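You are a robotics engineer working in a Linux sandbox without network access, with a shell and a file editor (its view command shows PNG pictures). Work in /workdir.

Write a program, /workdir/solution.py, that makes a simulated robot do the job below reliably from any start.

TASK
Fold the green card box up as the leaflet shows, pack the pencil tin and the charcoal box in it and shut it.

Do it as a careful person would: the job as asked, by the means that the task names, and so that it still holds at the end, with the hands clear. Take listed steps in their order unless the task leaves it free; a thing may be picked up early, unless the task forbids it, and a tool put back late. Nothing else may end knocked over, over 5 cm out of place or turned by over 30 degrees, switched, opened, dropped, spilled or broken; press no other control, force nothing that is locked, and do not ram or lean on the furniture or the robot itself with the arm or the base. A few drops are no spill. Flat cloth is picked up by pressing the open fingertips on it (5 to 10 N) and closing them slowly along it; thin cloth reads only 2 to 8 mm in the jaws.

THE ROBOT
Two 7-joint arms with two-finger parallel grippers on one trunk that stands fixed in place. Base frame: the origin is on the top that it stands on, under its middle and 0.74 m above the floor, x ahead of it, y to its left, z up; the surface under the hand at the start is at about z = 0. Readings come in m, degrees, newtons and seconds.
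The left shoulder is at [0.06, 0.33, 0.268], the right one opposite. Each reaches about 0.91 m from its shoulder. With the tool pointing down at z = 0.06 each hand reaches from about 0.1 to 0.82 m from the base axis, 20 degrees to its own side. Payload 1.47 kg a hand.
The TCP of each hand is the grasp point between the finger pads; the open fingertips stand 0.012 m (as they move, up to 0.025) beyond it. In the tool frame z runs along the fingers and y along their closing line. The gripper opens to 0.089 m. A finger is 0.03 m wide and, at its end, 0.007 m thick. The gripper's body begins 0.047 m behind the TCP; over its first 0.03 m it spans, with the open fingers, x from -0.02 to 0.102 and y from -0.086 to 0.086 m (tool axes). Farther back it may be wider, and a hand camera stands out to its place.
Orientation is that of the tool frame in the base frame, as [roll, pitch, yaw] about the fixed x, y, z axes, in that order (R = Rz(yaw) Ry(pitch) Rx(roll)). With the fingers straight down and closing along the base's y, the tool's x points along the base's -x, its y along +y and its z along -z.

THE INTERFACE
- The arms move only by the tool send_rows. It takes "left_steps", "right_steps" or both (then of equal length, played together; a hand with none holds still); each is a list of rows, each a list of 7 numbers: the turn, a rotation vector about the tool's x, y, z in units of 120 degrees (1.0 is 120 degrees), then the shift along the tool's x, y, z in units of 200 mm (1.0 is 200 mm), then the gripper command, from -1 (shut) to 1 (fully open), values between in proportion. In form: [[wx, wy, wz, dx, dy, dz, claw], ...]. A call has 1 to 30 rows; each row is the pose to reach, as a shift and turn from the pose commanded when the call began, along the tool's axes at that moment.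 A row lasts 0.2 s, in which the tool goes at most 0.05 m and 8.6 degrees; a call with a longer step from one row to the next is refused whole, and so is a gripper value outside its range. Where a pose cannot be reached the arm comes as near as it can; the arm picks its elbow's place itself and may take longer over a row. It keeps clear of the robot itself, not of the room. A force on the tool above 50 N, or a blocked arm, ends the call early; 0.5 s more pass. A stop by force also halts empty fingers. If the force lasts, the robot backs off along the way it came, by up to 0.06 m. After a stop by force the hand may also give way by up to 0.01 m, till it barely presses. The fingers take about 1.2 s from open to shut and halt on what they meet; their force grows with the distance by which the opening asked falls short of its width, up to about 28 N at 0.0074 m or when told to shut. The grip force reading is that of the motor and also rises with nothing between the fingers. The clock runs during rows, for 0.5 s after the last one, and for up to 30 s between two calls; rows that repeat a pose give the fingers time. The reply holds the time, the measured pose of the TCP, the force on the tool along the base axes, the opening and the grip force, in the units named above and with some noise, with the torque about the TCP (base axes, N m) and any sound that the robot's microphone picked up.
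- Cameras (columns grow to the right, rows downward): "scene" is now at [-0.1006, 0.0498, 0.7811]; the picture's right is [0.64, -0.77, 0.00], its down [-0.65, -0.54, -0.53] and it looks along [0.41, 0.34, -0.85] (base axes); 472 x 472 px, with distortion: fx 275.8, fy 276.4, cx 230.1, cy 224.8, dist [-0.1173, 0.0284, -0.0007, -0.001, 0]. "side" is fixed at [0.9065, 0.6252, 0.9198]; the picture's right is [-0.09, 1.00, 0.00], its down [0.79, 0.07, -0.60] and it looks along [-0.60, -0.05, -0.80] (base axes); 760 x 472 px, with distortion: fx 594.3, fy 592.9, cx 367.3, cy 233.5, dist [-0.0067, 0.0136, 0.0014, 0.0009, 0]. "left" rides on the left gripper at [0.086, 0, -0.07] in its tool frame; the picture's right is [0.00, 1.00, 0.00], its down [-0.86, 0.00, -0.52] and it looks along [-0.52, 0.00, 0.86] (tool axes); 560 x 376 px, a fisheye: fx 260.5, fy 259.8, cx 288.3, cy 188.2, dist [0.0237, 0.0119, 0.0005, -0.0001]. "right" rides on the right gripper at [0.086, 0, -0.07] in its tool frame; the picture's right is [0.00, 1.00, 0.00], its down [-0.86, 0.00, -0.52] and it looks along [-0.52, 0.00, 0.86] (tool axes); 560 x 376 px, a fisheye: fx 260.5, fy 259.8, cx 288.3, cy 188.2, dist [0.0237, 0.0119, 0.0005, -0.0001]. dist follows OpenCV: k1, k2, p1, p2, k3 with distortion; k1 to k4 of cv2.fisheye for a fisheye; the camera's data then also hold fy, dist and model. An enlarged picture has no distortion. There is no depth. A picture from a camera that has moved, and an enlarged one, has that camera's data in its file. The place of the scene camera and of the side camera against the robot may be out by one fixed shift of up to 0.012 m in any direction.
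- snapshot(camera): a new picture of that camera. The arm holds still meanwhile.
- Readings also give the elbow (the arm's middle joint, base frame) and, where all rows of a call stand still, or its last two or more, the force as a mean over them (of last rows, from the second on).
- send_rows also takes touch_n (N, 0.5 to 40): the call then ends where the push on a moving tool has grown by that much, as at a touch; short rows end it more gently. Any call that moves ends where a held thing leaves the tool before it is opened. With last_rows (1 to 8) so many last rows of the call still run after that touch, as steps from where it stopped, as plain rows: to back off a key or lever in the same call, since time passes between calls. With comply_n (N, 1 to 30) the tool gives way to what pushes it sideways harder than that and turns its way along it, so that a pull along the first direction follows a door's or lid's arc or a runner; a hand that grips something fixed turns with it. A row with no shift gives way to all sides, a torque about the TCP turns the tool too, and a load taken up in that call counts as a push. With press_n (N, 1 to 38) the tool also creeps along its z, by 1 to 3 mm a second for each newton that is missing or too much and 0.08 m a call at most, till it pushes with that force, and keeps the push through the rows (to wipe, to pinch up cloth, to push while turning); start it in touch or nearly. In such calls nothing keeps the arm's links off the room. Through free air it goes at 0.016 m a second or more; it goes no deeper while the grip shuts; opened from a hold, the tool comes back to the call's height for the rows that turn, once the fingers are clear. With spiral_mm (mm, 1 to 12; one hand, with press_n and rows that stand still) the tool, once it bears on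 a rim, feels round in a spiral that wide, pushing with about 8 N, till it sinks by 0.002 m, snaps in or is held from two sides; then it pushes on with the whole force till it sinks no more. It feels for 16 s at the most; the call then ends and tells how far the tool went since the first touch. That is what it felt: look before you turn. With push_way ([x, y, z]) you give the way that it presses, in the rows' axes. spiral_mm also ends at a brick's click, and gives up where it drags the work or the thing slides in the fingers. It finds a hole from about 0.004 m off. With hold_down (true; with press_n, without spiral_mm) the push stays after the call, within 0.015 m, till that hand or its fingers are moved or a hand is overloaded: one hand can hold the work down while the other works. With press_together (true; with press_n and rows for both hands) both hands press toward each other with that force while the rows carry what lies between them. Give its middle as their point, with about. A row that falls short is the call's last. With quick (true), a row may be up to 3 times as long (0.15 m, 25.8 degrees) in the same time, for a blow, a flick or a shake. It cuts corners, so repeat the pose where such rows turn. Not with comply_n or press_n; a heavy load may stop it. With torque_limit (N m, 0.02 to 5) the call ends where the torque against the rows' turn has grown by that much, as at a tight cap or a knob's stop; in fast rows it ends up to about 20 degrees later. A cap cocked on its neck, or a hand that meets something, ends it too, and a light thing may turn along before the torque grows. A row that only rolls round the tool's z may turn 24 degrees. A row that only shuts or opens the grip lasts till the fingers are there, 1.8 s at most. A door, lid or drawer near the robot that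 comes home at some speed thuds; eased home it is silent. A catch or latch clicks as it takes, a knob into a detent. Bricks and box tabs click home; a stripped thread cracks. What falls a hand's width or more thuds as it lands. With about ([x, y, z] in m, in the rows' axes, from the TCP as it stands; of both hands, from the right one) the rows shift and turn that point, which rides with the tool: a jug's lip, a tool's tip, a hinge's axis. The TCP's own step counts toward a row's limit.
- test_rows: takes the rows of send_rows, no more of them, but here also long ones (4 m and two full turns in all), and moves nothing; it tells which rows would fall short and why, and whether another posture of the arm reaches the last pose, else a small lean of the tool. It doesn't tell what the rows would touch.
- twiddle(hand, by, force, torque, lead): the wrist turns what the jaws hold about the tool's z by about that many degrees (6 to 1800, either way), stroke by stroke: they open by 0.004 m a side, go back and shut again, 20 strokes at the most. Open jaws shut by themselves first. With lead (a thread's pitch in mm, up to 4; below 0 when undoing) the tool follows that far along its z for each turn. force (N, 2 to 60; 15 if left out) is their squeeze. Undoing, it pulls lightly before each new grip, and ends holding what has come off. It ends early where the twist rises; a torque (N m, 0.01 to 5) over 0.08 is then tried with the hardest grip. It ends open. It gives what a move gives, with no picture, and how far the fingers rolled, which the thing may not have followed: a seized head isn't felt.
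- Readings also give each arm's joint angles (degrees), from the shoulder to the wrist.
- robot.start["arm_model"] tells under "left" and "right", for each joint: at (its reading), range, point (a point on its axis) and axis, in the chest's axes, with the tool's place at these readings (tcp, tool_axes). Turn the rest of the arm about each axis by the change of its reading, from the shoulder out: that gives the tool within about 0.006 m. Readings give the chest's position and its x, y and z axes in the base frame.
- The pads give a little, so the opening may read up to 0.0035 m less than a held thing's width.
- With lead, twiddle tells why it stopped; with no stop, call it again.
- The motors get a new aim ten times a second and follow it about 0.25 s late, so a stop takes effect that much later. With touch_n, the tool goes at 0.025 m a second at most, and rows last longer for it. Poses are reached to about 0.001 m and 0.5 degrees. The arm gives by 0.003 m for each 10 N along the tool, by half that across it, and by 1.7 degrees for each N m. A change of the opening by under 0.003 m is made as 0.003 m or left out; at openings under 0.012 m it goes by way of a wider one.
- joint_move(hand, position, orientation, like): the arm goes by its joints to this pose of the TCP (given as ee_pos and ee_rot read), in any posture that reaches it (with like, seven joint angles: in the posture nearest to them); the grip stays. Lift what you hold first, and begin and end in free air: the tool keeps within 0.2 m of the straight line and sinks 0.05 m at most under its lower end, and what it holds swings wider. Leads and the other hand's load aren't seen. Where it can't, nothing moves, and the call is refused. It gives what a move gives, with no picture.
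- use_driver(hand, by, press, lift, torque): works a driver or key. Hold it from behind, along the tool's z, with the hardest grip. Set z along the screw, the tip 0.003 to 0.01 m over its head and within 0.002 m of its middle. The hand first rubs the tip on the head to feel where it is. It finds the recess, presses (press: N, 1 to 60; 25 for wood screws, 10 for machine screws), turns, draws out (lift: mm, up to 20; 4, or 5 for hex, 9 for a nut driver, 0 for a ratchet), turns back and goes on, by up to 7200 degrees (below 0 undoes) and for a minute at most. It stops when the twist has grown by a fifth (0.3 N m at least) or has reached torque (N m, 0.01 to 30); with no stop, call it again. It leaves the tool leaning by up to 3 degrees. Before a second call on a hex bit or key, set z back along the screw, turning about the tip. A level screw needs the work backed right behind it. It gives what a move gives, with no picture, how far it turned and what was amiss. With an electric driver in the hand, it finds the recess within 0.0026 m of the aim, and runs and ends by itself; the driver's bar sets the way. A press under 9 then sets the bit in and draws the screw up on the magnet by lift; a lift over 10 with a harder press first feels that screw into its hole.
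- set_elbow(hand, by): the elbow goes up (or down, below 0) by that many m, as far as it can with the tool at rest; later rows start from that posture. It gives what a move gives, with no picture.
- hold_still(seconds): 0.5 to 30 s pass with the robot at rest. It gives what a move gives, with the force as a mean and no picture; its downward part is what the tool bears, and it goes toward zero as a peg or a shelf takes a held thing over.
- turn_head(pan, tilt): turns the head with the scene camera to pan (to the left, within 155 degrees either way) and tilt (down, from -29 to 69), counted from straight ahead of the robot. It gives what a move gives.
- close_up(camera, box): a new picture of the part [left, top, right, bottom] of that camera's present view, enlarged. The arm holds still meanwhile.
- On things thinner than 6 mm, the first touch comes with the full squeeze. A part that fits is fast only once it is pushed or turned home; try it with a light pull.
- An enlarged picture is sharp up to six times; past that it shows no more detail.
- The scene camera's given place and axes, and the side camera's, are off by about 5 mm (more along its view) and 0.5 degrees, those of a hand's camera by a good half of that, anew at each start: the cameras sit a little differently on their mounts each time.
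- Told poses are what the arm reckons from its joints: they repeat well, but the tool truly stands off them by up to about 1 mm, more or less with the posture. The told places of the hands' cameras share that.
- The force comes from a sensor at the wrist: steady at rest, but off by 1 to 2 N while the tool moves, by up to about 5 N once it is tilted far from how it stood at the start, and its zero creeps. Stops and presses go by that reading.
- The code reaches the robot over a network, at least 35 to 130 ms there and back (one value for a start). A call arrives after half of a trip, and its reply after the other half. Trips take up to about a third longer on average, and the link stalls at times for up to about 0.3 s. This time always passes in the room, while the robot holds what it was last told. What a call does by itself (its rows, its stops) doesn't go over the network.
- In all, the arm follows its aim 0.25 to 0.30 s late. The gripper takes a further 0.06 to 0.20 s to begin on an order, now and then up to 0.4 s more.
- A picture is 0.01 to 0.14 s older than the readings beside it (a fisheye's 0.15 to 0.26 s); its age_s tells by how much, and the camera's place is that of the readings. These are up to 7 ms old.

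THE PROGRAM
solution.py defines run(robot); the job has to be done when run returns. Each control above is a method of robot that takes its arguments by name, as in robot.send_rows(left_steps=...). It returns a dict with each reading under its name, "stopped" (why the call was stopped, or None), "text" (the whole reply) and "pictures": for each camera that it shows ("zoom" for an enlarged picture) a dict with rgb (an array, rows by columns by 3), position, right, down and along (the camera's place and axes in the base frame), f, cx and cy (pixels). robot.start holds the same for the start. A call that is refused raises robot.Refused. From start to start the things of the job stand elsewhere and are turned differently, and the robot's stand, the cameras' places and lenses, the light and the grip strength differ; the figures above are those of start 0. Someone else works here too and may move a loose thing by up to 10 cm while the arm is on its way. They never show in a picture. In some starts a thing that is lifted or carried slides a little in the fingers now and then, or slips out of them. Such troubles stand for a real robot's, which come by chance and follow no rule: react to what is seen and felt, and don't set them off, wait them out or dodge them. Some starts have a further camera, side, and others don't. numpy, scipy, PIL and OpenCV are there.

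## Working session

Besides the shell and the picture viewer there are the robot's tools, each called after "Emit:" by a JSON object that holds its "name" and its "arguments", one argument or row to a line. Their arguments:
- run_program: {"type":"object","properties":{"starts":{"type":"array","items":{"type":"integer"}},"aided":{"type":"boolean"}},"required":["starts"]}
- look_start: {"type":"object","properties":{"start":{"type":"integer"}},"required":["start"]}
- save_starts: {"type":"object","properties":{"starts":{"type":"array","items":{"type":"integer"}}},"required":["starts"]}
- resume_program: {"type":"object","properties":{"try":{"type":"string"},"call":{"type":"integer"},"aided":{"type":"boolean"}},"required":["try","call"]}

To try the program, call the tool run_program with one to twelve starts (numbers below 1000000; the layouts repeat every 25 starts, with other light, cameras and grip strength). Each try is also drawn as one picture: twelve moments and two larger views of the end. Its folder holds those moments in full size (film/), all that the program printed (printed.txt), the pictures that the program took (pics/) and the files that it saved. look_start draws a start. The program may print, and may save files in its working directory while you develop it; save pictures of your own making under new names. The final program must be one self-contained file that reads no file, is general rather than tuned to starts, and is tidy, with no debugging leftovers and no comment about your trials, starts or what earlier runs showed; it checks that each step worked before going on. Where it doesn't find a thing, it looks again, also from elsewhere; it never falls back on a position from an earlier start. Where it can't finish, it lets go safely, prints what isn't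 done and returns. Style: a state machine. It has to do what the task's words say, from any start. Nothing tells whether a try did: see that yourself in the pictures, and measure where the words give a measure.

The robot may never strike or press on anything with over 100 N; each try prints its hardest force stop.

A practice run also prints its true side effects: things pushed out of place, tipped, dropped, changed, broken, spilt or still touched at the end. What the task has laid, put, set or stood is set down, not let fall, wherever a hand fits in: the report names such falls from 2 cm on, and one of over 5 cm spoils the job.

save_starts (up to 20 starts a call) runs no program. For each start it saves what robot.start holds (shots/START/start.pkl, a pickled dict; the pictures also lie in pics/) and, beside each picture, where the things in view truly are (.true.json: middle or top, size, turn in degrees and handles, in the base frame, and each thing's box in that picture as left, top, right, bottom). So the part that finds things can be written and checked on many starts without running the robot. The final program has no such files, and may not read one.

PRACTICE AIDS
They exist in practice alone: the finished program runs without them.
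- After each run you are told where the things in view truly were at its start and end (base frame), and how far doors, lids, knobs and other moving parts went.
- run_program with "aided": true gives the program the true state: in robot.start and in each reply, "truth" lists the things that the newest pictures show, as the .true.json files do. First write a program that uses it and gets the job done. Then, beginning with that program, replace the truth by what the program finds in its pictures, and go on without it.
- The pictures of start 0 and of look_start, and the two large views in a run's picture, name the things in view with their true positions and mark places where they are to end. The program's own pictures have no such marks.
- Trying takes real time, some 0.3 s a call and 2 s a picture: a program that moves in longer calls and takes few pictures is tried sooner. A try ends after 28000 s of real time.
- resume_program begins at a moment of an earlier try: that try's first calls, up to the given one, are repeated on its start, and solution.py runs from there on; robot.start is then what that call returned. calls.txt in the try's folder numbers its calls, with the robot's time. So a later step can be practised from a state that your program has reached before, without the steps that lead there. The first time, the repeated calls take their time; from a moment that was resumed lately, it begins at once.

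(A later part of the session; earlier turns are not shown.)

```bash
cd /workdir && cat src/60_skills.py
```

```text
# ---------------------------------------------------------------------------------- handiwork

HOLD_FORCE, DRAG_FORCE, EAR_FOLD, GRASP_Z = 26, 8, 162, 0.004
FOLDS = {"side": (152, 8, 4.5), "wing": (157, 8, 4.5), "flap": (112, 1, 16)}    # over-fold to, seconds there, hand's tilt


class Hands:
    """What the hands do to the box and to the loose things."""

    def __init__(self, arms, eyes):
        self.arms, self.eyes = arms, eyes
        self.station, self.planned = None, None
        self.holding, self.push_way, self.source = None, None, None
        self.follows = 0.65

    def box(self):
        return self.eyes.box()

    def begin(self, station):
        self.station, self.planned = station, self.box()

    def obstacle(self, room=0.01):
        """A loose thing that is in the way of the step in hand, or None."""
        others = {name: place for name, place in self.eyes.loose().items() if name != self.station.name or len(self.station.route) > 1}
        return next((name for name, place in others.items() if self.station.room_for(name, place[None])[0] < room), None)

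    def approach(self, hand, hover, then, within=FINE, views=4):
        """Takes the hand to hover(), a pose and opening by the box, and corrects it by a fresh look."""
        arms = self.arms
        for slack in (1.0, 0.15, 0.15):
            arms.travel(hand, *hover(), then)
            there = arms.aim[hand]
            self.eyes.look_at_box(within=within if slack == 1 else ROUGH, slack=slack, views=views)
            distance, angle = gap(self.box(), self.planned)
            if distance > 0.012 or angle > 4 or self.obstacle(0.003):
                raise Changed("something has been moved")
            if gap(there, arms.aim[hand])[0] < 0.005:
                return arms.move(hand, hover(), step=0.01)
        return arms.travel(hand, *hover(), then)

    # -- holding the card down

    def holds_for(self, station):
        return self.holding == (station.hands[STEADY], station.poses[0][0].tolist())

    def hold(self, station):
        arms, hand, M = self.arms, station.hands[STEADY], station.poses[0][0]
        if self.holding:
            return

        def at(z):
            return self.box() @ shift(z=z) @ M

        self.approach(hand, lambda: (at(0.09), 0), [at(0.004)], ROUGH)
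        if arms.move(hand, at(0.012), step=0.005, touch_n=6):
            raise Failed("something is in the holding hand's way")
        arms.move(hand, at(0.004), step=0.003)
        fingers = at(0)[:3, 2]
        self.push_way = unit(-UP - 0.35 * unit(fingers * [1, 1, 0]))
        arms.busy, self.holding = hand, (hand, M.tolist())
        force = HOLD_FORCE * min(1, (0.8 / norm((at(0)[:3, 3] - SHOULDER[hand])[:2])) ** 2.5)
        arms.move(hand, pause=10, press_n=force, hold_down=True, push_way=(at(0)[:3, :3].T @ self.push_way).tolist())
        if arms.force(hand)[2] < HOLD_FORCE / 2:
            raise Failed("the holding hand doesn't bear on the card")
        self.eyes.tie(hand)

    def release(self):
        """Tells whether a hand was holding the card down."""
        if not self.holding:
            return False
        arms, hand = self.arms, self.holding[0]
        path = pose(p=np.linspace(0, 0.08, 3)[:, None] * UP - 0.018 * self.push_way) @ arms.pose(hand)
        arms.make_room(hand, path, 0)
        self.eyes.tie(None)
        self.holding, arms.busy, arms.aim[hand] = None, None, arms.pose(hand)
        arms.move(hand, *path, step=0.02)
        arms.arrive(hand, 0.003)
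        return True

    # -- folding

    def land(self, hand, at, then, within=FINE):
        """Sets the fingertips on the table and tells at what height they met it; at(z) is the pose for a height."""
        arms = self.arms
        self.approach(hand, lambda: at(0.085), then, within)
        if arms.move(hand, at(0.025), at(0.007), step=0.005, touch_n=5):
            raise Failed("the fingers came down on something")
        arms.arrive(hand)
        arms.move(hand, at(-0.004), step=0.003, touch_n=1.5)
        height = arms.aim[hand][2, 3] - at(0)[0][2, 3]
        if height > 0.0026:
            raise Failed("the fingers came down on the card")
        return height

    def fold(self, station):
        """Lifts a panel by its edge, folds it well past upright so that the crease takes a set, and lets it spring back."""
        arms, hand, name, need = self.arms, station.hands[WORKING], station.name, station.stage.needs[1]
        goal, seconds, last_tilt = FOLDS[name.split()[-1]]
        crease, outline = PANELS[name][1:]
        first, last = apply(np.linalg.inv(crease), need.points[:2])
        length, crease = apply(np.linalg.inv(crease), outline)[:, 0].max(), crease @ shift(y=first[1])
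        R, slide, width = crease[:3, :3].T @ station.turns[1], last[1] - first[1], need.width
        finger, radius = np.sign(R[0, 1]), (length + CARD) * sin(39) + 0.001

        def at(u, z, v=0.0, tilt=4.5):
            return self.box() @ crease @ tip(ry(tilt) @ R, (u, v, z), width, finger), width

        def lifting(angle):
            return at(length * cos(angle) - 0.0015 * sin(angle) - 0.011, table + (length + CARD) * sin(angle))

        def over(angle):
            return at(radius * cos(angle) + 0.0015 * sin(angle), table + 0.0015 + radius * sin(angle) - 0.0015 * cos(angle),
                      np.interp(angle, [85, 115], [0, slide]), last_tilt)

        def folded():
            u, _, z = apply(np.linalg.inv(self.box() @ crease) @ arms.pose(hand), [tip_offset(arms.width(hand), finger)])[0]
            return np.degrees(np.arctan2(z - table - 0.0015, u) + np.arcsin(0.0015 / np.hypot(u, z)))

        if self.eyes.angles[name] < 45:
            table = self.land(hand, lambda z: at(length + 0.012, z), self.box() @ station.poses[1])
            for top in (30, 39, 39, 39, 39):
                arms.move(hand, at(length + 0.002, table), at(length - 0.0055, table), *map(lifting, np.linspace(0, top, 9)), pause=3)
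                if top > 35 and 2 < arms.force(hand) @ (self.box() @ crease)[:3, 0] < 9:
                    break
                arms.move(hand, at(length + 0.008, table + length * sin(top)), at(length + 0.008, table + 0.0005), pause=1)
            else:
                raise Failed(f"the {name} doesn't come up")
        else:
            table, outside = 0.0007, length * cos(self.eyes.angles[name]) + 0.016
            self.approach(hand, lambda: at(outside, 0.085), self.box() @ station.poses[1])
            arms.move(hand, at(outside, table + radius), step=0.01)
        arms.move(hand, at(0.002, table + radius, tilt=last_tilt), step=0.005, turn=3, pause=1)
        angle = goal
        arms.move(hand, *map(over, np.linspace(90, angle, 9)[1:]), step=0.02, pause=1)
        while folded() < goal - 1 and angle < goal + 20:
            angle += min(8, 1.2 * (goal - folded()))
            arms.move(hand, over(angle), pause=2)
        arms.wait(seconds)
        arms.move(hand, *map(over, np.arange(angle - 15, 114, -15)),
                  *[at(u, z, slide, last_tilt) for u, z in ((0, radius), (0.012, radius), (0.025, 0.085))], step=0.02)

    def ear(self, station):
        """Sweeps an ear round its upright crease with the shut fingers, then sets its side wall upright again."""
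        arms, hand, R = self.arms, station.hands[WORKING], station.turns[1]
        s, end = np.sign(station.stage.needs[1].points[0, :2])

        def at(angle, off=0.0015, z=0.01):
            along, outward = np.array([-s * sin(angle), end * cos(angle), 0]), np.array([s * cos(angle), end * sin(angle), 0])
            corner = np.clip(4 * R.T @ outward, -1, 1) * [0.015, 0.012, 0]
            return self.box() @ tip(R, np.array([s * 0.0865, end * 0.0782, z]) + 0.042 * along + off * outward + R @ corner)

        def beside(x, z):
            return self.box() @ tip(R, (s * (x + (0.015 if abs(R[0, 0]) > 0.5 else 0.012)), end * 0.05, z))

        start = np.clip(self.eyes.angles[station.name] + 3, -25, 55)
        self.approach(hand, lambda: (at(start, 0.022, 0.075), 0), self.box() @ station.poses[1])
        if arms.move(hand, at(start, 0.022), step=0.005, touch_n=5):
            raise Failed("the fingers came down on something")
        arms.move(hand, *map(at, np.linspace(start, 90, 8)), *map(at, np.linspace(90, EAR_FOLD, 8)[1:]))
        arms.wait(5)
        arms.move(hand, *map(at, np.linspace(EAR_FOLD, 70, 6)[1:]), at(70, z=0.075), beside(0.11, 0.075), beside(0.11, 0.035))
        arms.move(hand, beside(0.085, 0.035), step=0.01, pause=1)
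        arms.move(hand, beside(0.11, 0.035), beside(0.11, 0.085), step=0.02)

    def front_wall(self, station):
        """Stands the front wall up, rolls its top and the inner wall over the ears, and presses the tabs into their slots."""
        arms, hand, crease = self.arms, station.hands[WORKING], PANELS["front wall"][1]
        R, length = crease[:3, :3].T @ station.turns[1], 0.1025
        outer = np.sign(R[0, 1])

        def at(u, z, tilt=6.5, width=0.04, finger=outer):
            return self.box() @ crease @ tip(ry(tilt) @ R, (u, 0, z), width, finger), width

        def arc(hinge, radius, angles):
            return [at(hinge + radius * cos(a) - 0.0015 * sin(a), table + (radius + 0.002) * sin(a)) for a in angles]

        def top(angle, depth=0.0):
            return at(-0.002 - 0.021 * sin(angle) + (0.002 - depth) * cos(angle),
                      0.0507 + 0.021 * cos(angle) + (0.002 - depth) * sin(angle), 2)

        def inner(u, z, tilt=0.0, width=0.028):
            return at(u, z, tilt, width, -outer)

        def rolling(angle):
            u, z = -0.0066 - 0.041 * cos(angle) - 0.0005 * sin(angle), 0.0515 - 0.041 * sin(angle) + 0.0005 * cos(angle)
            across = np.array([0.002 - u, z - np.interp(angle, [10, 68], [0.025, 0.0135])])
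            return inner(u, z, heading(across), norm(across))

        if self.eyes.angles["front wall"] < 25:
            table = self.land(hand, lambda z: at(length + 0.012, z), self.box() @ station.poses[1])
            for _ in range(3):
                enter = [at(u, table) for u in (length + 0.002, length - 0.0055, length - 0.011)]
                arms.move(hand, *enter, *arc(0.0525, 0.039, np.linspace(0, 48, 11)), pause=1)
                arms.move(hand, at(length + 0.008, table + 0.029), at(length + 0.008, table + 0.0005), pause=1)
                arms.move(hand, *enter, *arc(0, length - 0.013, np.r_[0, np.linspace(0, 45, 12)]), pause=3)
                if 1 < arms.force(hand) @ (self.box() @ crease)[:3, 0] < 8:
                    break
                arms.move(hand, at(length + 0.008, 0.065), at(length + 0.008, table + 0.0005), pause=1)
            else:
                raise Failed("the front wall doesn't come up")
            arms.move(hand, at(0.03, 0.07), at(0, 0.071), step=0.01, pause=1)
            arms.move(hand, *[top(a, 0.007) for a in np.linspace(0, 75, 13)[1:]])
            arms.wait(8)
            arms.move(hand, *map(top, (60, 30, 0)), at(0.04, 0.085), at(0.08, 0.085), inner(0.055, 0.085, 38, 0.054), pause=1)
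        else:
            self.approach(hand, lambda: inner(0.08, 0.1, 38, 0.054), self.box() @ station.poses[1])
            arms.move(hand, inner(0.055, 0.085, 38, 0.054))
        path = ((0.02, 0.084), (-0.005, 0.082), (-0.027, 0.074), (-0.042, 0.06))
        arms.move(hand, *[inner(u, z, 38, 0.054) for u, z in path], step=0.008, pause=1)
        arms.move(hand, *map(rolling, (10, 25, 40, 55)), step=0.004, turn=4, pause=1)
        arms.move(hand, inner(-0.022, 0.012), inner(-0.0235, 0.0048), step=0.004, pause=1)
        arms.move(hand, inner(-0.006, 0.0075, width=0), pause=3)
        pinched = arms.width(hand)
        arms.move(hand, inner(-0.018, 0.007, width=0.032), pause=1)
        arms.move(hand, inner(-0.018, 0.085, width=0.032), step=0.02)
        if pinched > 0.0125:
            raise Failed("the inner wall doesn't come home")
        arms.move(hand, inner(-0.008, 0.075, width=0), inner(-0.008, 0.06, width=0), pause=1)
        arms.move(hand, inner(-0.008, 0.05, width=0), step=0.003, touch_n=2)
        arms.move(hand, pause=20, press_n=15)
        arms.lift(hand, 0.11)

    def back_wall(self, station):
        """One hand tips the tray, the other reaches under the lid and carries it up and over to set the back wall's crease."""
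        arms, (steady, hand) = self.arms, station.hands
        grip = tip(station.turns[0], (0, FRONT_WALL_Y, 0.03))

        def at(y, z):
            return self.box() @ tip(station.turns[1], (0, y, z))

        self.take_wall(steady, grip, self.box() @ station.poses[0])
        self.approach(hand, lambda: (at(0.36, 0.1), 0), self.box() @ station.poses[1], ROUGH)
        held = arms.aim[steady]
        self.eyes.tie(None)
        arms.move(steady, shift(z=0.002) @ self.box() @ about(rx(12), (0, -0.083, 0)) @ np.linalg.inv(self.box()) @ held, turn=3)
        if arms.move(hand, at(0.36, 0.015), step=0.005, touch_n=5):
            raise Failed("the fingers came down on something")
        arms.move(hand, at(0.268, 0.015), step=0.025, pause=1)
        arms.move(steady, held, turn=3, pause=1)
        path = ((0.268, 0.03), (0.262, 0.055), (0.245, 0.085), (0.22, 0.11), (0.19, 0.13), (0.165, 0.135),
                (0.16, 0.1), (0.145, 0.06), (0.135, 0.03), (0.115, 0.033), (0.1, 0.038), (0.085, 0.04))
        arms.move(hand, *[at(y, z) for y, z in path], step=0.01)
        arms.wait(8)
        arms.move(hand, at(0.13, 0.04), at(0.18, 0.06), at(0.22, 0.08), at(0.26, 0.12), step=0.02)
        self.leave_wall(steady)

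    def lid(self, station):
        """One hand swings the lid over and down; the other backs the box, then tucks the flap in behind the front wall."""
        arms, (steady, hand) = self.arms, station.hands
        wall, lid = self.eyes.angles["back wall"], self.eyes.angles["lid"]

        def face(y, z, tilt):
            return self.box() @ tip(leaning(90, tilt, 180), (0, y, z), x=-0.015)

        def on_lid(wall, lid, along, off=0.008):
            way, out = np.array([0, cos(wall + lid), sin(wall + lid)]), np.array([0, sin(wall + lid), -cos(wall + lid)])
            hinge = np.array([0, 0.0815 + 0.0494 * cos(wall), 0.0015 + 0.0494 * sin(wall)])
            return self.box() @ tip(station.turns[1], hinge + along * way + off * out)

        def swing(*path):
            steps = [q for a, b in zip(path, path[1:]) for q in np.linspace(a, b, 5)[1:]]
            arms.move(hand, *[on_lid(*q) for q in steps], step=0.02, pause=1)

        self.approach(steady, lambda: (face(-0.12, 0.11, 25), 0), self.box() @ station.poses[0])
        if arms.move(steady, face(-0.11, 0.04, 25), step=0.005, touch_n=5):
            raise Failed("the fingers came down on something")
        arms.busy = steady
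        self.approach(hand, lambda: (on_lid(wall - 3, lid - 7, 0.1, 0.03), 0), self.box() @ station.poses[1], ROUGH, views=0)
        arms.move(steady, face(-0.084, 0.04, 25), step=0.01)
        swing((wall - 3, lid - 7, 0.085), (max(wall, 60), max(lid, 22), 0.08), (max(wall, 78), max(lid, 22), 0.075),
              (90, max(lid, 22), 0.07), (90, max(lid, 40), 0.064), (90, 55, 0.06), (90, 65, 0.058), (90, 73, 0.058))
        arms.move(steady, face(-0.1, 0.04, 25), face(-0.1, 0.058, 10), step=0.01)
        arms.move(steady, face(-0.068, 0.058, 10), step=0.003, pause=1)
        swing((90, 73, 0.058), (90, 78, 0.059), (90, 83, 0.06), (90, 88, 0.061), (90, 92, 0.062))
        arms.move(steady, face(-0.11, 0.06, 10), step=0.01)
        swing((90, 92, 0.062), (90, 97, 0.064), (90, 102, 0.066))
        arms.wait(3)
        arms.lift(hand, 0.15, step=0.01)
        arms.lift(steady, 0.13)
        arms.busy = None

    # -- moving the box

    def take_wall(self, hand, grip, then):
        arms = self.arms
        self.approach(hand, lambda: (shift(z=0.06) @ self.box() @ grip, 0.035), then, ROUGH)
        if arms.move(hand, self.box() @ grip, step=0.005, touch_n=4):
            raise Failed("the fingers came down on the wall")
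        arms.busy = hand
        if not 0.0005 < arms.grip(hand, 0) < 0.013:
            raise Failed("the fingers don't hold the wall")
        self.eyes.tie(hand)

    def leave_wall(self, hand):
        self.eyes.tie(None)
        self.arms.busy = None
        self.arms.grip(hand, 0.035)
        self.arms.lift(hand, 0.12)

    def slide(self, route):
        """Takes the box by a wall and slides it along the route, as far as one grip reaches."""
        def reached(choice):
            free = self.arms.room.fit(choice[0], flat(route) @ choice[1], 0.035)[2]
            count = np.argmin(np.r_[free > 0, False])
            return count, min(free[:count].min(initial=1), ENOUGH), self.eyes.knows_camera(choice[0])

        hand, grip = max(itertools.product(HANDS, wall_grips(self.eyes.angles)), key=reached)
        route = route[:reached((hand, grip))[0]]
        if len(route) < 2:
            raise Failed("no grip takes the box along its way")
        self.take_wall(hand, grip, flat(route) @ grip)
        card = apply(flat(route[::2]), card_points(self.eyes.angles, 0.05)).reshape(-1, 3)
        if apart(self.arms.balls(OTHER[hand]), (card, 0.0)) < 0.03:
            self.arms.give_way(OTHER[hand], (card, 0.0))
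        self.arms.make_room(hand, flat(route) @ grip, 0.035)
        self.arms.move(hand, *flat(route[1:]) @ grip, step=0.015, turn=4, pause=1)
        self.leave_wall(hand)
        self.eyes.place = route[-1]

    def nudge(self, goal):
        """Turns the flat blank as the goal lies by pushing its edge, if a hand can, and tells whether one did."""
        arms, room, options = self.arms, self.arms.room, []
        turn, card = wrap(goal[2] - self.eyes.place[2]), card_points(self.eyes.angles, 0.05)
        for (edge, pivot, sign), part in itertools.product(edge_pushes(), (1, 0.5)):
            motion = about(rz(np.linspace(0, part * turn, 5)), pivot)
            places = place_of(self.box() @ motion)
            left = card_room(room, card, rectangle(0.15, 0.15), places)
            for hand, camera in itertools.product(HANDS, range(0, 360, 90) if sign * turn > 0 else []):
                stroke = motion @ edge @ tip(down(camera), (-0.007 if camera % 180 else -0.015, 0, 0))
                poses = self.box() @ np.array([pose(p=-0.012 * edge[:3, 0]) @ stroke[0], *stroke])
                free = min(room.fit(hand, np.vstack([poses, shift(z=HOVER) @ poses[[0, -1]]]), 0)[2].min(),
                           room.on_table(poses[:, :3, 3]).min() - 0.01, left[2:].min() - 0.005, AMPLE)
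                options.append((cramped(free) + norm(places[-1, :2] - goal[:2]) + 0.1 * (part < 1), hand, np.linalg.inv(self.box()) @ poses, motion[-1]))
        cost, hand, stroke, motion = min(options, key=lambda option: option[0])
        if np.isinf(cost):
            return False
        table = self.land(hand, lambda z: (self.box() @ shift(z=z) @ stroke[0], 0), self.box() @ stroke, ROUGH)
        arms.move(hand, *self.box() @ shift(z=table + 0.0003) @ stroke, step=0.005, pause=1)
        arms.lift(hand, 0.12)
        self.eyes.place = place_of(self.box() @ motion)
        self.eyes.look_at_box(slack=4)
        return True

    def drag(self, goal):
        """Draws the flat blank toward the goal with the open fingertips; it follows them only in part."""
        arms, origin = self.arms, self.eyes.place
        for part in (1, 0.6, 0.3):
            wanted = part * (goal - origin) * [1, 1, 0]
            stroke = wanted / self.follows
            spots = apply(self.box(), DRAG_SPOTS) - np.clip(stroke - wanted, -0.04, 0.04) / 2 * (abs(DRAG_SPOTS[:, 1:2]) < 0.11)
            spots = spots[np.minimum(arms.room.on_table(spots), arms.room.on_table(spots + stroke)) > 0.04]
            strokes = np.array([[tip(down(camera), spot + s * stroke + z * UP, 0.06) for s in (0, 0.5, 1) for z in (0, HOVER)]
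                                for spot in spots for camera in range(0, 360, 30)])
            free = np.array([arms.room.fit(hand, strokes, 0.06)[2].min(-1) for hand in HANDS]).T
            if free.max() > ENOUGH * (part - 0.3):
                break
        else:
            raise Failed("no hand can draw the blank along its way")
        best, which = np.unravel_index(np.argmax(np.minimum(free, AMPLE)), free.shape)
        hand, start = HANDS[which], strokes[best, 0]
        self.approach(hand, lambda: (shift(z=0.08) @ start, 0.06), strokes[best], ROUGH)
        arms.move(hand, shift(z=0.03) @ start, step=0.02)
        arms.move(hand, shift(z=-0.004) @ start, step=0.004, touch_n=2)
        if arms.aim[hand][2, 3] > start[2, 3] + 0.006:
            raise Failed("the fingers came down on something")
        arms.move(hand, pause=8, press_n=DRAG_FORCE)
        arms.move(hand, pose(p=stroke) @ arms.aim[hand], step=0.005, pause=1, press_n=DRAG_FORCE)
        arms.lift(hand, 0.12)
        self.eyes.place = origin + wanted
        self.eyes.look_at_box(slack=3)
        if norm(stroke) > 0.03:
            self.follows = np.clip(dot(self.eyes.place - origin, stroke) / dot(stroke, stroke), 0.5, 0.9)

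    # -- the loose things

    def grasp_room(self, name, hand, grasps, places):
        """For each place of the thing and each grasp, the room that the hand has."""
        poses = flat(places)[:, None] @ grasps
        centres, radii, free = self.arms.room.fit(hand, poses, ITEMS[name][1] + 0.024)
        return np.minimum(free, apart((centres, radii), (self.eyes.solid_points(name, above=0.008), -0.005)))

    def pick(self, name, hand, grasp):
        """Takes the thing up by this grasp, a pose in its own frame."""
        arms, eyes, width, planned = self.arms, self.eyes, ITEMS[name][1], self.eyes.items[name]
        arms.travel(hand, shift(z=0.09) @ flat(planned) @ grasp, 0.08, [flat(planned) @ grasp])
        shots = [eyes.shot(hand)]
        if not eyes.spot_item(name, shots, planned):
            eyes.find_item(name, shots)
            raise Changed(f"the {name} has been moved")
        distance, angle = gap(flat(planned), flat(eyes.items[name]))
        if distance > 0.02 or angle > 15 or self.grasp_room(name, hand, grasp[None], eyes.items[name][None]).max() < 0:
            raise Changed(f"the {name} has been moved")
        M = flat(eyes.items[name]) @ grasp
        arms.move(hand, (shift(z=0.06) @ M, width + 0.024), step=0.015)
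        if arms.move(hand, M, step=0.005, touch_n=4) and arms.aim[hand][2, 3] > M[2, 3] + 0.006:
            raise Failed(f"the fingers came down on the {name}")
        if not -0.005 < arms.grip(hand, 0) - width < 0.003:
            raise Failed(f"the fingers don't hold the {name}")
        arms.loaded, self.source = hand, (name, M)
        eyes.taken.add(name)
        arms.move(hand, shift(z=0.04) @ M, step=0.015)

    def set_down(self, name, M):
        """Lowers the thing in hand to that pose of the hand, and lets go of it once it lies there."""
        arms, hand, width = self.arms, self.arms.loaded, ITEMS[name][1]
        above = arms.aim[hand][2, 3]
        if arms.width(hand) < width - 0.006:
            raise Failed(f"the {name} is no longer in the fingers")
        arms.move(hand, shift(z=-0.008) @ M, step=0.004, touch_n=3)
        if 0.005 < arms.aim[hand][2, 3] - M[2, 3] < 0.03:
            arms.move(hand, pause=15, press_n=8)
        if arms.aim[hand][2, 3] - M[2, 3] > 0.014:
            raise Failed(f"the {name} came down on something")
        arms.loaded = None
        arms.grip(hand, width + 0.012)
        arms.lift(hand, above + 0.02)
        arms.grip(hand, 0.08)

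    def put(self, name, M, place):
        """Sets the thing in hand down on the table at a place; M is the hand's pose there."""
        self.arms.travel(self.arms.loaded, shift(z=0.04) @ M, 0, [M])
        self.set_down(name, M)
        self.eyes.items[name] = place
        self.eyes.taken.discard(name)

    def put_in_box(self, name, M):
        """Sets the thing in hand down in the box, where M is the hand's pose, and looks whether it lies in its place."""
        hand, eyes = self.arms.loaded, self.eyes

        def at(z):
            return shift(z=z) @ self.box() @ M

        self.approach(hand, lambda: (at(0.07), 0), [at(0)], ROUGH)
        self.set_down(name, at(0))
        eyes.items[name] = place = place_of(self.box() @ shift(y=PACKED_Y[name]))
        shots = [eyes.shot(hand)]
        if not eyes.spot_item(name, shots, place):
            eyes.find_item(name, shots)
        corners = apply(np.linalg.inv(flat(place)) @ flat(eyes.items[name]), rectangle(*ITEMS[name][:2]))
        if (abs(corners).max(0) > (0.088, ITEMS[name][1] / 2 + 0.016, 1)).any():
            raise Failed(f"the {name} doesn't lie in its place")

    def unload(self):
        """Takes a thing that is still in the fingers back to where it came from; one that is lost counts as loose again."""
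        arms, hand, (name, M) = self.arms, self.arms.loaded, self.source
        place = self.eyes.items[name]
        if arms.width(hand) > ITEMS[name][1] - 0.006:
            arms.aim[hand] = arms.pose(hand)
            arms.lift(hand, 0.1)
            return self.put(name, M, place)
        arms.loaded = None
        self.eyes.taken.discard(name)
        self.eyes.items[name] = place_of(arms.pose(hand))
        arms.lift(hand, 0.16)
        arms.grip(hand, 0.08)
        return self.eyes.find_item(name, [self.eyes.shot(hand)])


def item_grasps(name, tilts):
    """Grasps across the thing's width, in its own frame, the plainest first."""
    return np.array([tip(ry(tilt) @ down(camera), (x, 0, GRASP_Z + 0.015 * sin(abs(tilt))), ITEMS[name][1])
                     for tilt in tilts for x in (0, 0.02, -0.02) for camera in (0, 180)])
```

```bash
cd /workdir && cat src/40_arms.py src/20_room.py
```

```text
# ---------------------------------------------------------------------------------- moving the arms

# The room that a travelling arm keeps: to its limits, the robot, the furniture, the table, what is on it, the other arm.
MARGINS = np.array([0.008, 0.014, 0.02, 0.012, 0.014, 0.028])
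DRIFT = 0.03
LOAD, LOAD_RADIUS = np.array([(x, 0, 0.005) for x in (-0.045, 0, 0.045)]), 0.028


def polar(hand, M):
    """A pose as azimuth, radius and height about the shoulder, the fingers' lean (two numbers) and their roll."""
    offset = M[:3, 3] - SHOULDER[hand]
    R = rz(-heading(offset)) @ M[:3, :3]
    lean = unit(np.cross(-UP, R[:, 2])) * np.degrees(np.arccos(np.clip(-R[2, 2], -1, 1)))
    return np.array([heading(offset), norm(offset[:2]), M[2, 3], lean[0], lean[1], heading(spin(lean).T @ R[:, 0])])


def from_polar(hand, q):
    azimuth, radius, height, _, _, roll = q.T
    position = np.stack([radius * cos(azimuth), radius * sin(azimuth), height], -1) + SHOULDER[hand] * [1, 1, 0]
    return pose(rz(azimuth) @ spin(q[:, 3:] * [1, 1, 0]) @ down(roll), position)


def rows_between(a, b):
    """About how many rows it takes from one polar pose to another."""
    azimuth, radius, height, lean_x, lean_y, roll = (b - a).T
    length = np.sqrt((np.radians(azimuth) * (a + b).T[1] / 2) ** 2 + radius ** 2 + height ** 2)
    return np.maximum(length / 0.038, np.sqrt(lean_x ** 2 + lean_y ** 2 + (azimuth + roll) ** 2) / 7.6) + 0.1 * length / 0.038


def drift(hand, M, joints, planned):
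    """How far apart the arm's links are in two postures for one pose."""
    return norm(posture(hand, M, 0, joints)[0] - posture(hand, M, 0, planned)[0]).max()


def sag(hand, M, joints):
    """How much the elbow has to rise to be where the plans reckon with, or None if it needn't."""
    planned = solve(hand, M)
    rise = np.diff(links(hand, np.array([joints, planned]))[:, 3, 3, 2])[0]
    return max(rise + 0.003, 0.01) if rise > -0.001 and drift(hand, M, joints, planned) > DRIFT else None


class Arms:
    """Both arms: their last readings and orders, straight moves, and ways round what stands in the room."""

    def __init__(self, robot):
        self.robot, self.reading = robot, robot.start
        self.aim = {hand: self.pose(hand) for hand in HANDS}
        self.opening = {hand: self.width(hand) for hand in HANDS}
        self.room, self.clutter = None, None
        self.busy, self.loaded = None, None
        self.random = np.random.default_rng(0)

    def call(self, control, **arguments):
        try:
            reply = getattr(self.robot, control)(**arguments)
        except self.robot.Refused as refusal:
            raise Failed(f"{control} was refused: {refusal}") from refusal
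        self.reading = {**self.reading, **reply}
        return reply

    def pose(self, hand):
        turn = Rotation.from_euler("xyz", self.reading[f"{hand}_ee_rot"], degrees=True)
        return pose(turn.as_matrix(), self.reading[f"{hand}_ee_pos"])

    def width(self, hand):
        return self.reading[f"{hand}_gripper_width"]

    def force(self, hand):
        return np.array(self.reading[f"{hand}_ft_force"])

    def joints(self, hand):
        return np.array(self.reading[f"{hand}_joint angles"]) * MIRROR[hand]

    def balls(self, hand):
        return posture(hand, self.pose(hand), self.width(hand), self.joints(hand))[:2]

    def wait(self, seconds):
        self.call("hold_still", seconds=float(seconds))

    def row(self, hand, goal, width):
        aim = self.aim[hand]
        step = aim[:3, :3].T @ (goal[:3, 3] - aim[:3, 3])
        return np.r_[turn_between(aim, goal) / 120, step / 0.2, np.clip(width / 0.0445 - 1, -1, 1)]

    def move(self, hand, *waypoints, step=0.04, turn=8.0, pause=0, **options):
        """Goes straight through poses or (pose, opening) pairs. Tells whether touch_n ended the move."""
        track, start, opening = [], self.aim[hand], self.opening[hand]
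        for waypoint in waypoints:
            goal, width = waypoint if isinstance(waypoint, tuple) else (waypoint, opening)
            distance, angle = gap(start, goal)
            n = int(np.ceil(max(distance / step, angle / turn, abs(width - opening) / 0.015, 1) - 1e-6))
            track += [(between(start, goal, i / n), opening + (width - opening) * i / n) for i in range(1, n + 1)]
            start, opening = goal, width
        track += [(start, opening)] * pause
        for _ in range(len(track) + 5):
            rows = list(itertools.takewhile(lambda r: abs(r).max() <= 1, (self.row(hand, *entry) for entry in track[:30])))
            reply = self.call("send_rows", **{f"{hand}_steps": np.array(rows).tolist()}, **options)
            stopped, done = reply["stopped"], len(rows)
            if stopped and (number := re.search(r"row (\d+)", stopped)):
                done = min(int(number.group(1)), done)
            self.aim[hand], self.opening[hand] = track[done - 1]
            if any("out of reach" in key for key in reply) and gap(self.aim[hand], self.pose(hand))[0] > 0.006:
                self.aim[hand] = self.pose(hand)
                raise Cramped(f"the {hand} arm falls short")
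            if stopped or "press_n" in options:
                self.aim[hand] = self.pose(hand)
            if stopped and "touch_n" in options and "as much as" in stopped:
                return True
            if stopped and ("left the tool" not in stopped or hand == self.loaded):
                raise Failed(f"the {hand} arm was stopped: {stopped}")
            track = track[done - 1 if stopped else done:]
            if not track:
                return False
        raise Failed(f"the {hand} arm keeps being stopped")

    def arrive(self, hand, tolerance=0.0012):
        """Makes sure, in free air, that the hand is where it was sent."""
        goal = self.aim[hand]
        for attempt in range(4):
            distance, angle = gap(self.pose(hand), goal)
            if distance < tolerance * max(1, attempt) and angle < 0.7 * max(1, attempt):
                return
            if attempt == 0:
                self.wait(0.5)
                continue
            self.aim[hand] = self.pose(hand)
            if attempt == 3 or distance > 0.05:
                raise Cramped(f"the {hand} hand doesn't get to where it was sent")
            self.move(hand, goal, step=0.01, pause=2)

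    def straighten(self, hand):
        """Brings a sunken elbow back up."""
        for _ in range(6):
            before = self.joints(hand)
            if rise := sag(hand, self.aim[hand], before):
                self.call("set_elbow", hand=hand, by=float(rise))
            if drift(hand, self.aim[hand], self.joints(hand), before) < 0.01:
                return

    def grip(self, hand, width):
        self.move(hand, (self.aim[hand], width), pause=2)
        return self.width(hand)

    def lift(self, hand, height, step=0.02):
        """Straight up to a TCP at least that high, as far as the arm can."""
        with contextlib.suppress(Cramped):
            self.move(hand, shift(z=max(0, height - self.aim[hand][2, 3])) @ self.aim[hand], step=step)
        self.aim[hand] = self.pose(hand)

    def clearance(self, hand, poses, width, clutter, others, joints=None):
        """For each pose, the room left in each of the respects that MARGINS lists; others is a set of balls or None."""
        centres, radii, gaps = self.room.gaps(hand, poses, width, joints)
        tool = some((centres, radii), LOWER_BALLS)
        if hand == self.loaded:
            load = apply(poses, LOAD)
            tool = np.hstack([tool[0], load]), np.r_[tool[1], [LOAD_RADIUS] * len(LOAD)]
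            gaps[:, 1:] = np.minimum(gaps[:, 1:], np.stack([self.room.to_robot(load), self.room.to_furniture(load)], -1).min(1) - LOAD_RADIUS)
        return np.c_[gaps, (tool[0][..., 2] - tool[1]).min(-1), apart(tool, (clutter, 0.005 + 0.12 * np.maximum(clutter[:, 2] - 0.06, 0))),
                     apart((centres, radii), others) if others else np.ones(len(poses))]

    def scatter(self, ends, count):
        """Random polar poses near two ends and between them, some with the arm drawn in."""
        random, scale = self.random, np.linspace(0.05, 1, count) ** 0.7
        nearer = random.integers(0, 2, count)
        poses = ends[nearer] + random.random((count, 1)) ** 2 * (ends[1 - nearer] - ends[nearer]) * 0.6
        poses += random.normal(size=poses.shape) * scale[:, None] * [14, 0, 0, 5, 5, 25]
        poses[:, 1] += scale * (random.uniform(0.2, 0.6, count) - poses[:, 1]) * (random.random(count) < 0.6)
        poses[:, 2] = np.minimum(poses[:, 2] + scale * random.uniform(0, 0.35, count), max(TRAVEL_Z, ends[:, 2].max()))
        erect, in_plane, rolled = random.random((3, count)) < scale ** 0.5 / 2
        poses[erect, 3:5] *= 0.3
        poses[in_plane, 3], poses[in_plane, 4] = 0, ends[nearer[in_plane], 4]
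        poses[rolled, 5] = ends[np.argmax(abs(ends[:, 4])), 5]
        low, high = ends.min(0), ends.max(0)
        poses[::8] = random.uniform([low[0], 0.17, 0.19, 0, 0, low[5] - 40], [high[0], 0.23, TRAVEL_Z, 0, 0, high[5] + 40], poses[::8].shape)
        return poses

    def way(self, hand, goal, width, others, care=1.0):
        """A short way to the goal that keeps clear, or None, as legs: poses and the joint angles at their end.
        It is sought in a net of random poses."""
        ends, clutter = np.array([self.aim[hand], goal]), self.clutter()
        at_ends = self.clearance(hand, ends, width, clutter, others, np.array([self.joints(hand), solve(hand, goal)]))
        nodes = np.array([polar(hand, M) for M in ends])
        twist = max(35 / care ** 2, abs(self.joints(hand) - solve(hand, ends[0]))[3:].max() + 10)

        def keeps_clear(poses, joints=None, grace=0.0):
            away = norm(poses[:, None, :3, 3] - ends[:, :3, 3])
            needed = np.minimum(care * MARGINS, (at_ends - 0.003 + 0.12 * care ** 2 * away[..., None]).min(1))
            return (self.clearance(hand, poses, width, clutter, others, joints) >= needed - grace).all(-1)

        def leg(a, b, joints):
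            """The poses from node a to node b and the joint angles at its end, if the arm gets there in good posture."""
            poses = from_polar(hand, np.linspace(nodes[a], nodes[b], 2 * int(rows_between(nodes[a], nodes[b]) + 1) + 1))
            if not keeps_clear(poses[1::3], grace=0.03).all():
                return None
            joints = np.array(list(itertools.accumulate(poses[1:], lambda seed, M: solve(hand, M, seed), initial=joints)))
            planned = solve(hand, poses[-1])
            if abs(joints[-1] - planned)[3:].max() < twist and keeps_clear(poses, joints).all():
                return list(poses[2::2]), planned if sag(hand, poses[-1], joints[-1]) else joints[-1]
            return None

        def free(polars):
            return in_parts(lambda part: keeps_clear(from_polar(hand, part), grace=0.002), polars, 300)

        if direct := leg(0, 1, self.joints(hand)):
            return [direct]
        for count in (500, 2500):
            more = self.scatter(nodes[:2], count)
            nodes = np.vstack([nodes, more[free(more)]])
            effort = rows_between(nodes[:, None], nodes) * (1 + (hand == self.loaded) * 10 * (nodes[:, 2:3] + nodes[:, 2]))
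            near = effort <= np.sort(effort)[:, :12].max(1)
            near[:2] = effort[:2] <= np.sort(effort[:2])[:, :50].max(1, keepdims=True)
            a, b = np.nonzero(np.triu(near | near.T, 1))
            net = np.zeros_like(effort)
            net[a, b] = effort[a, b] * free((nodes[a] + nodes[b]) / 2)
            for _ in range(25):
                onward = dijkstra(net, directed=False, indices=1, return_predecessors=True)[1]
                path, joints, node = [], self.joints(hand), 0
                while onward[node] >= 0:
                    step = next(((n, found) for n in chain(onward, node)[:0:-1] if (found := leg(node, n, joints))), None)
                    if not step:
                        net[node, onward[node]] = net[onward[node], node] = 0
                        break
                    node, (_, joints) = step
                    path.append(step[1])
                if node == 1:
                    return path
                if onward[0] < 0:
                    break
        return None

    def follow(self, hand, legs, width):
        """Tells whether the hand got to the end; it stops where its elbow isn't as the next leg was planned."""
        for poses, joints in legs:
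            self.move(hand, (poses[0], width), *poses[1:], step=0.025 if hand == self.loaded else 0.045, turn=8.4)
            self.straighten(hand)
            if drift(hand, poses[-1], self.joints(hand), joints) > 2 * DRIFT and poses is not legs[-1][0]:
                return False
        self.arrive(hand)
        return True

    def go(self, hand, goal, width, care):
        """Tells whether the hand got to the goal on a way that keeps clear."""
        for _ in range(6):
            legs = self.way(hand, goal, max(width, self.width(hand)), self.balls(OTHER[hand]), care)
            if not legs or self.follow(hand, legs, width):
                return bool(legs)
        return False

    def give_way(self, hand, balls, shunned=None):
        """Takes the arm to a near resting pose that is clear of these balls and the other arm, and far from the shunned ones."""
        now, width, other = polar(hand, self.aim[hand]), self.opening[hand], self.balls(OTHER[hand])
        rests = np.array(list(itertools.product(MIRROR[hand][0] * np.arange(-135, 76, 10), (0.25, 0.32, 0.4, 0.5, 0.6),
                                                (0.2, TRAVEL_Z), [0], [0], {np.clip(now[5], -140, 140), now[5] / 2})))
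        poses = from_polar(hand, rests)
        good = np.nonzero((self.clearance(hand, poses, width, self.clutter(), other) > MARGINS + 0.003).all(-1))[0]
        away, far = (in_parts(lambda part: apart(posture(hand, part, width), them), poses[good], 50) for them in (balls, shunned or balls))
        effort = (0.3 * rows_between(now, rests[good]) + 200 * np.maximum(0.08 - np.minimum(away, far), 0)
                  + 0.12 * np.maximum(MIRROR[hand][0] * rests[good, 0], 0) + self.random.random(len(good)))
        for i, care in zip(good[away > 0.015][np.argsort(effort[away > 0.015])][::4], (1.0, 1.0, 0.8, 0.8, 0.6)):
            if self.go(hand, poses[i], width, care):
                return
        raise Cramped(f"the {hand} arm finds nowhere to rest")

    def make_room(self, hand, poses, width, passing=()):
        """An idle other arm gives way to the hand at these poses, and as far as it can to those that the hand is passing."""
        other, swept = OTHER[hand], []
        for part in (poses, [*poses, *passing]):
            centres, radii, _ = posture(hand, np.array(part), width)
            swept.append((centres.reshape(-1, 3), np.tile(radii, len(centres))))
        if other != self.busy and apart(swept[1], self.balls(other)) < MARGINS[-1]:
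            self.give_way(other, *swept)

    def travel(self, hand, goal, width, then=()):
        """Takes the hand to the goal. An idle other arm gives way, also to the poses that then follow."""
        wide, passing = max(width, self.width(hand)), []
        for care in (1.0, 0.8, 0.6):
            self.aim[hand] = self.pose(hand)
            with contextlib.suppress(Cramped):
                self.make_room(hand, [goal, *then], wide, passing)
                if self.go(hand, goal, width, care):
                    return
                passing = [M for poses, _ in self.way(hand, goal, wide, None) or [] for M in poses]
        raise Cramped(f"the {hand} arm finds no clear way")


# ---------------------------------------------------------------------------------- arms and room

SHOULDER = {"left": np.array([0.06, 0.33, 0.268]), "right": np.array([0.06, -0.33, 0.268])}
HANDS = ("left", "right")
OTHER = {"left": "right", "right": "left"}
UP = np.array([0.0, 0.0, 1.0])
MAST = [((0, 0, 0.1), (-0.13, 0, 0.75), 0.03), ((-0.06, 0, 0.09), (0.05, 0, 0.11), 0.04), ((0, 0, 0), (0, 0, 0.05), 0.055)]
COLUMN = {hand: (SHOULDER[hand] * [1, 1, 0], SHOULDER[hand], 0.068) for hand in HANDS}
PLUGS = [(foot + [0, 0, 0.025], foot + [-0.085, 0, 0.025], 0.025) for foot, _, _ in COLUMN.values()]
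TRAVEL_Z = 0.33

# The right arm: each joint's offset (across, along) from the one before, and balls (link, x, y, z, radius)
# that cover its links. The left arm is its mirror image.
JOINT_OFFSETS = ((0, 0), (0, 0), (0, 0), (0.0525, 0.293), (-0.0775, 0.3425), (0, 0), (-0.076, 0.2467))
JOINT_LIMITS = np.array([[-160, -110, -100, 0, -80, -60, -160], [160, 112, 100, 190, 80, 150, 160]])
MIRROR = {"right": np.ones(7), "left": np.array([-1, 1, -1, 1, -1, 1, -1])}
LINK_BALLS = np.array([
    (0, 0, 0, 0, 70), (0, 0, 76, 0, 61), (1, 0, 64, 100, 68), (1, 0, 0, 100, 55), (1, 7, 15, 182, 65), (2, 34, 14, 288, 72),
    (3, 0, -45, 0, 52), (3, -5, -100, 5, 54), (3, -60, -90, 65, 50), (3, -75, -40, 90, 50), (3, -82, 6, 121, 56),
    (4, 10, 6, -158, 42), (4, 0, -25, -80, 38), (4, 6, -45, 9, 36), (4, 9, 23, 3, 34), (5, -48, 8, 8, 37),
    (5, -76, 0, -4, 41), (5, -76, 0, 49, 42)]) / [1, 1000, 1000, 1000, 1000]
UPPER_BALLS, LOWER_BALLS, ARM_BALLS = 4, 12, len(LINK_BALLS)


def hand_balls(width):
    """Balls (x, y, z, radius) in the tool's frame that cover the hand."""
    balls = [(0.086, 0, -0.08, 0.025), (0.055, 0, -0.11, 0.016), (-0.04, 0, -0.1, 0.026)]
    for s in (1, -1):
        balls += [(0, s * 0.015, -0.135, 0.04), (0, s * 0.022, -0.08, 0.034), (0, s * (0.035 + 0.4 * width), -0.052, 0.018),
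                  (0, s * (width / 2 + 0.002), -0.02, 0.015), (0, s * width / 2, 0.008, 0.015)]
    return np.array(balls)


def links(hand, joints):
    """For each link, its x, y and z axes and a point on its joint's axis (the TCP for the last)."""
    (x, y, z), point, frames = np.eye(3), SHOULDER[hand], np.zeros(joints.shape + (4, 3))
    angles = (joints + [0, 0, 0, 0, 0, 0, 180])[..., None]
    for k, (across, along) in enumerate(JOINT_OFFSETS):
        c, s, point = cos(angles[..., k, :]), sin(angles[..., k, :]), point + across * x + along * z
        x, y, z = (c * x - s * z, y, c * z + s * x) if k % 2 else (c * x + s * y, c * y - s * x, z)
        for row, vector in enumerate((x, y, z, point)):
            frames[..., k, row, :] = vector
    return frames


def elbow_up(hand, poses):
    """The joint angles with the whole arm in one upright plane; exact unless the fingers lean out of it."""
    upper, fore, x, z = np.hypot(*JOINT_OFFSETS[3]), np.hypot(*JOINT_OFFSETS[4]), poses[..., :3, 0], poses[..., :3, 2]
    root = poses[..., :3, 3] - JOINT_OFFSETS[6][1] * z - SHOULDER[hand]
    outward = unit(root * [1, 1, 0])
    lean = np.degrees(np.arctan2(dot(z, outward), -z[..., 2]))
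    far, high = dot(root, outward) + JOINT_OFFSETS[6][0] * cos(lean), root[..., 2] + JOINT_OFFSETS[6][0] * sin(lean)
    span = np.clip(np.hypot(far, high), 0.06, 0.648)
    pitch = np.degrees(np.arctan2(far, high) - np.arccos((span ** 2 + upper ** 2 - fore ** 2) / (2 * span * upper))) - 10.16
    bend = np.degrees(np.arccos((span ** 2 - upper ** 2 - fore ** 2) / (2 * fore * upper))) + 22.91
    offset = unit(np.cross(z, np.cross(UP, outward)))
    roll = np.degrees(np.arctan2(dot(np.cross(offset, x), z), dot(offset, x)))
    return np.stack([heading(outward), pitch, 0 * pitch, bend, 0 * pitch, 180 - lean - pitch - bend, roll], -1)


def solve(hand, poses, seed=None):
    """The joint angles for these poses that take the least turning from the seed."""
    seed = elbow_up(hand, poses) if seed is None else seed
    joints, goals = np.array(seed).reshape(-1, 7), np.swapaxes(poses, -1, -2).reshape(-1, 4, 4)[..., :3]
    rows = np.nonzero(joints[:, 3] > 30)[0]
    for _ in range(7):
        frames = links(hand, joints[rows])
        error = np.hstack([goals[rows, 3] - frames[:, 6, 3], 0.125 * np.cross(frames[:, 6, :3], goals[rows, :3]).sum(1)])
        rows, frames, error = (part[norm(error) > 0.001] for part in (rows, frames, error))
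        if not len(rows):
            break
        axes = frames[:, range(7), [2, 1, 2, 1, 2, 1, 2]]
        J = np.concatenate([np.cross(axes, frames[:, 6:, 3] - frames[:, :, 3]), 0.25 * axes], -1)
        step = np.degrees(J @ np.linalg.solve(np.swapaxes(J, 1, 2) @ J + 2e-4 * np.eye(6), error[..., None]))[..., 0]
        joints[rows] += step * np.minimum(1, 25 / norm(step))[:, None]
    return joints.reshape(seed.shape)


def posture(hand, poses, width, joints=None):
    """Centres and radii of the balls of the arm and its hand, and the room left to its limits (below 0: out of reach)."""
    joints = solve(hand, poses) if joints is None else joints
    frames, tool = links(hand, joints), hand_balls(width)
    local = np.c_[LINK_BALLS[:, 1:4] * [1, MIRROR[hand][0], 1], np.ones(ARM_BALLS)]
    centres = (local[:, None] @ frames[..., LINK_BALLS[:, 0].astype(int), :, :])[..., 0, :]
    span, miss = norm(frames[..., 4, 3, :] - SHOULDER[hand]), norm(frames[..., 6, 3, :] - poses[..., :3, 3])
    slack = np.minimum.reduce([0.641 - span, span - 0.135, 0.1 - 20 * miss,
                               0.002 * np.minimum(joints - JOINT_LIMITS[0], JOINT_LIMITS[1] - joints).min(-1)])
    return np.concatenate([centres, apply(poses, tool[:, :3])], -2), np.r_[LINK_BALLS[:, 4], tool[:, 3]], slack


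def some(balls, start, stop=None):
    return balls[0][..., start:stop, :], balls[1][start:stop]


def behind_mast(hand, points):
    """Whether that arm has to pass between the mast and its own column to get to these points."""
    return MIRROR[hand][0] * heading(points - SHOULDER[hand]) > 105


def to_capsule(points, a, b, radius):
    a, way = np.array(a, float), np.subtract(b, a)
    s = np.clip((points - a) @ way / (way @ way), 0, 1)
    return norm(points - a - s[..., None] * way) - radius


def apart(balls, others):
    """The least distance between two sets of balls."""
    (a, ra), (b, rb) = balls[:2], others[:2]
    squares = dot(a, a)[..., :, None] + dot(b, b)[..., None, :] - 2 * a @ np.swapaxes(b, -1, -2)
    return (np.sqrt(abs(squares)) - ra[:, None] - rb).min((-1, -2))


class Room:
    """What is known to be table (a pose on its near edge with y across it, its extent and depth), and the leaflet."""

    def __init__(self, table, depth, leaflet):
        self.table, self.depth, self.leaflet = np.linalg.inv(table), depth, leaflet
        self.ends, self.caution = (np.inf, -np.inf), 0.0
        self.covers(np.vstack([apply(leaflet, rectangle(0.42, 0.193)), *(SHOULDER[hand] + rectangle(0.12, 0.12) for hand in HANDS)]))

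    def covers(self, points):
        """Takes note that the table reaches under these points."""
        x, y, _ = coordinates(self.table, points)
        self.ends, self.depth = (min(self.ends[0], x.min()), max(self.ends[1], x.max())), max(self.depth, y.max())

    def on_table(self, points):
        """How far inside the table's edges the points lie."""
        x, y, _ = coordinates(self.table, points)
        return np.minimum(np.minimum(x - self.ends[0], self.ends[1] - x), np.minimum(y, self.depth - y))

    def to_leaflet(self, points):
        x, y, z = coordinates(np.linalg.inv(self.leaflet), points)
        profile = np.maximum(np.maximum(-0.87 * (y + 0.099) + 0.493 * z, 0.988 * (y - 0.0965) + 0.154 * z), z - 0.267)
        beside = abs(x) - 0.21
        return np.where((profile > 0) & (beside > 0), np.hypot(profile, beside), np.maximum(profile, beside))

    def to_furniture(self, points):
        """The distance to the leaflet, or to where a wall may stand behind or beside the table."""
        x, y, _ = coordinates(self.table, points)
        walls = np.minimum(np.minimum(x - self.ends[0], self.ends[1] - x) + 0.4, self.depth - y)
        return np.minimum(walls, self.to_leaflet(points))

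    @staticmethod
    def to_robot(points, hands=HANDS):
        """The distance to the mast and to these arms' columns."""
        return np.minimum.reduce([to_capsule(points, *part) for part in MAST + PLUGS + [COLUMN[hand] for hand in hands]])

    def gaps(self, hand, poses, width, joints=None):
        """The arm's balls at these poses, and the room left to its limits, to the robot itself and to the furniture."""
        *balls, slack = posture(hand, poses, width, joints)
        (tool, radii), (elbow, thick) = some(balls, LOWER_BALLS), some(balls, UPPER_BALLS, LOWER_BALLS)
        robot = np.minimum.reduce([(self.to_robot(tool) - radii).min(-1), (self.to_robot(elbow, []) - thick).min(-1),
                                   apart((tool, radii), some(balls, 0, UPPER_BALLS)) + 0.005,
                                   apart(balls, (SHOULDER[OTHER[hand]][None], 0.09))])
        furniture = np.minimum((self.to_furniture(tool) - radii).min(-1), (self.to_furniture(elbow) - thick).min(-1))
        return *balls, np.stack([slack - self.caution, robot - self.caution, furniture], -1)

    def fit(self, hand, poses, width):
        """The arm's balls at these poses, and the least room that it has. An elbow that has to swing far out counts as cramped."""
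        joints = solve(hand, poses)
        centres, radii, gaps = self.gaps(hand, poses, width, joints)
        return centres, radii, np.minimum(gaps.min(-1), 0.001 * (45 - abs(joints[..., 2])) - self.caution)
```

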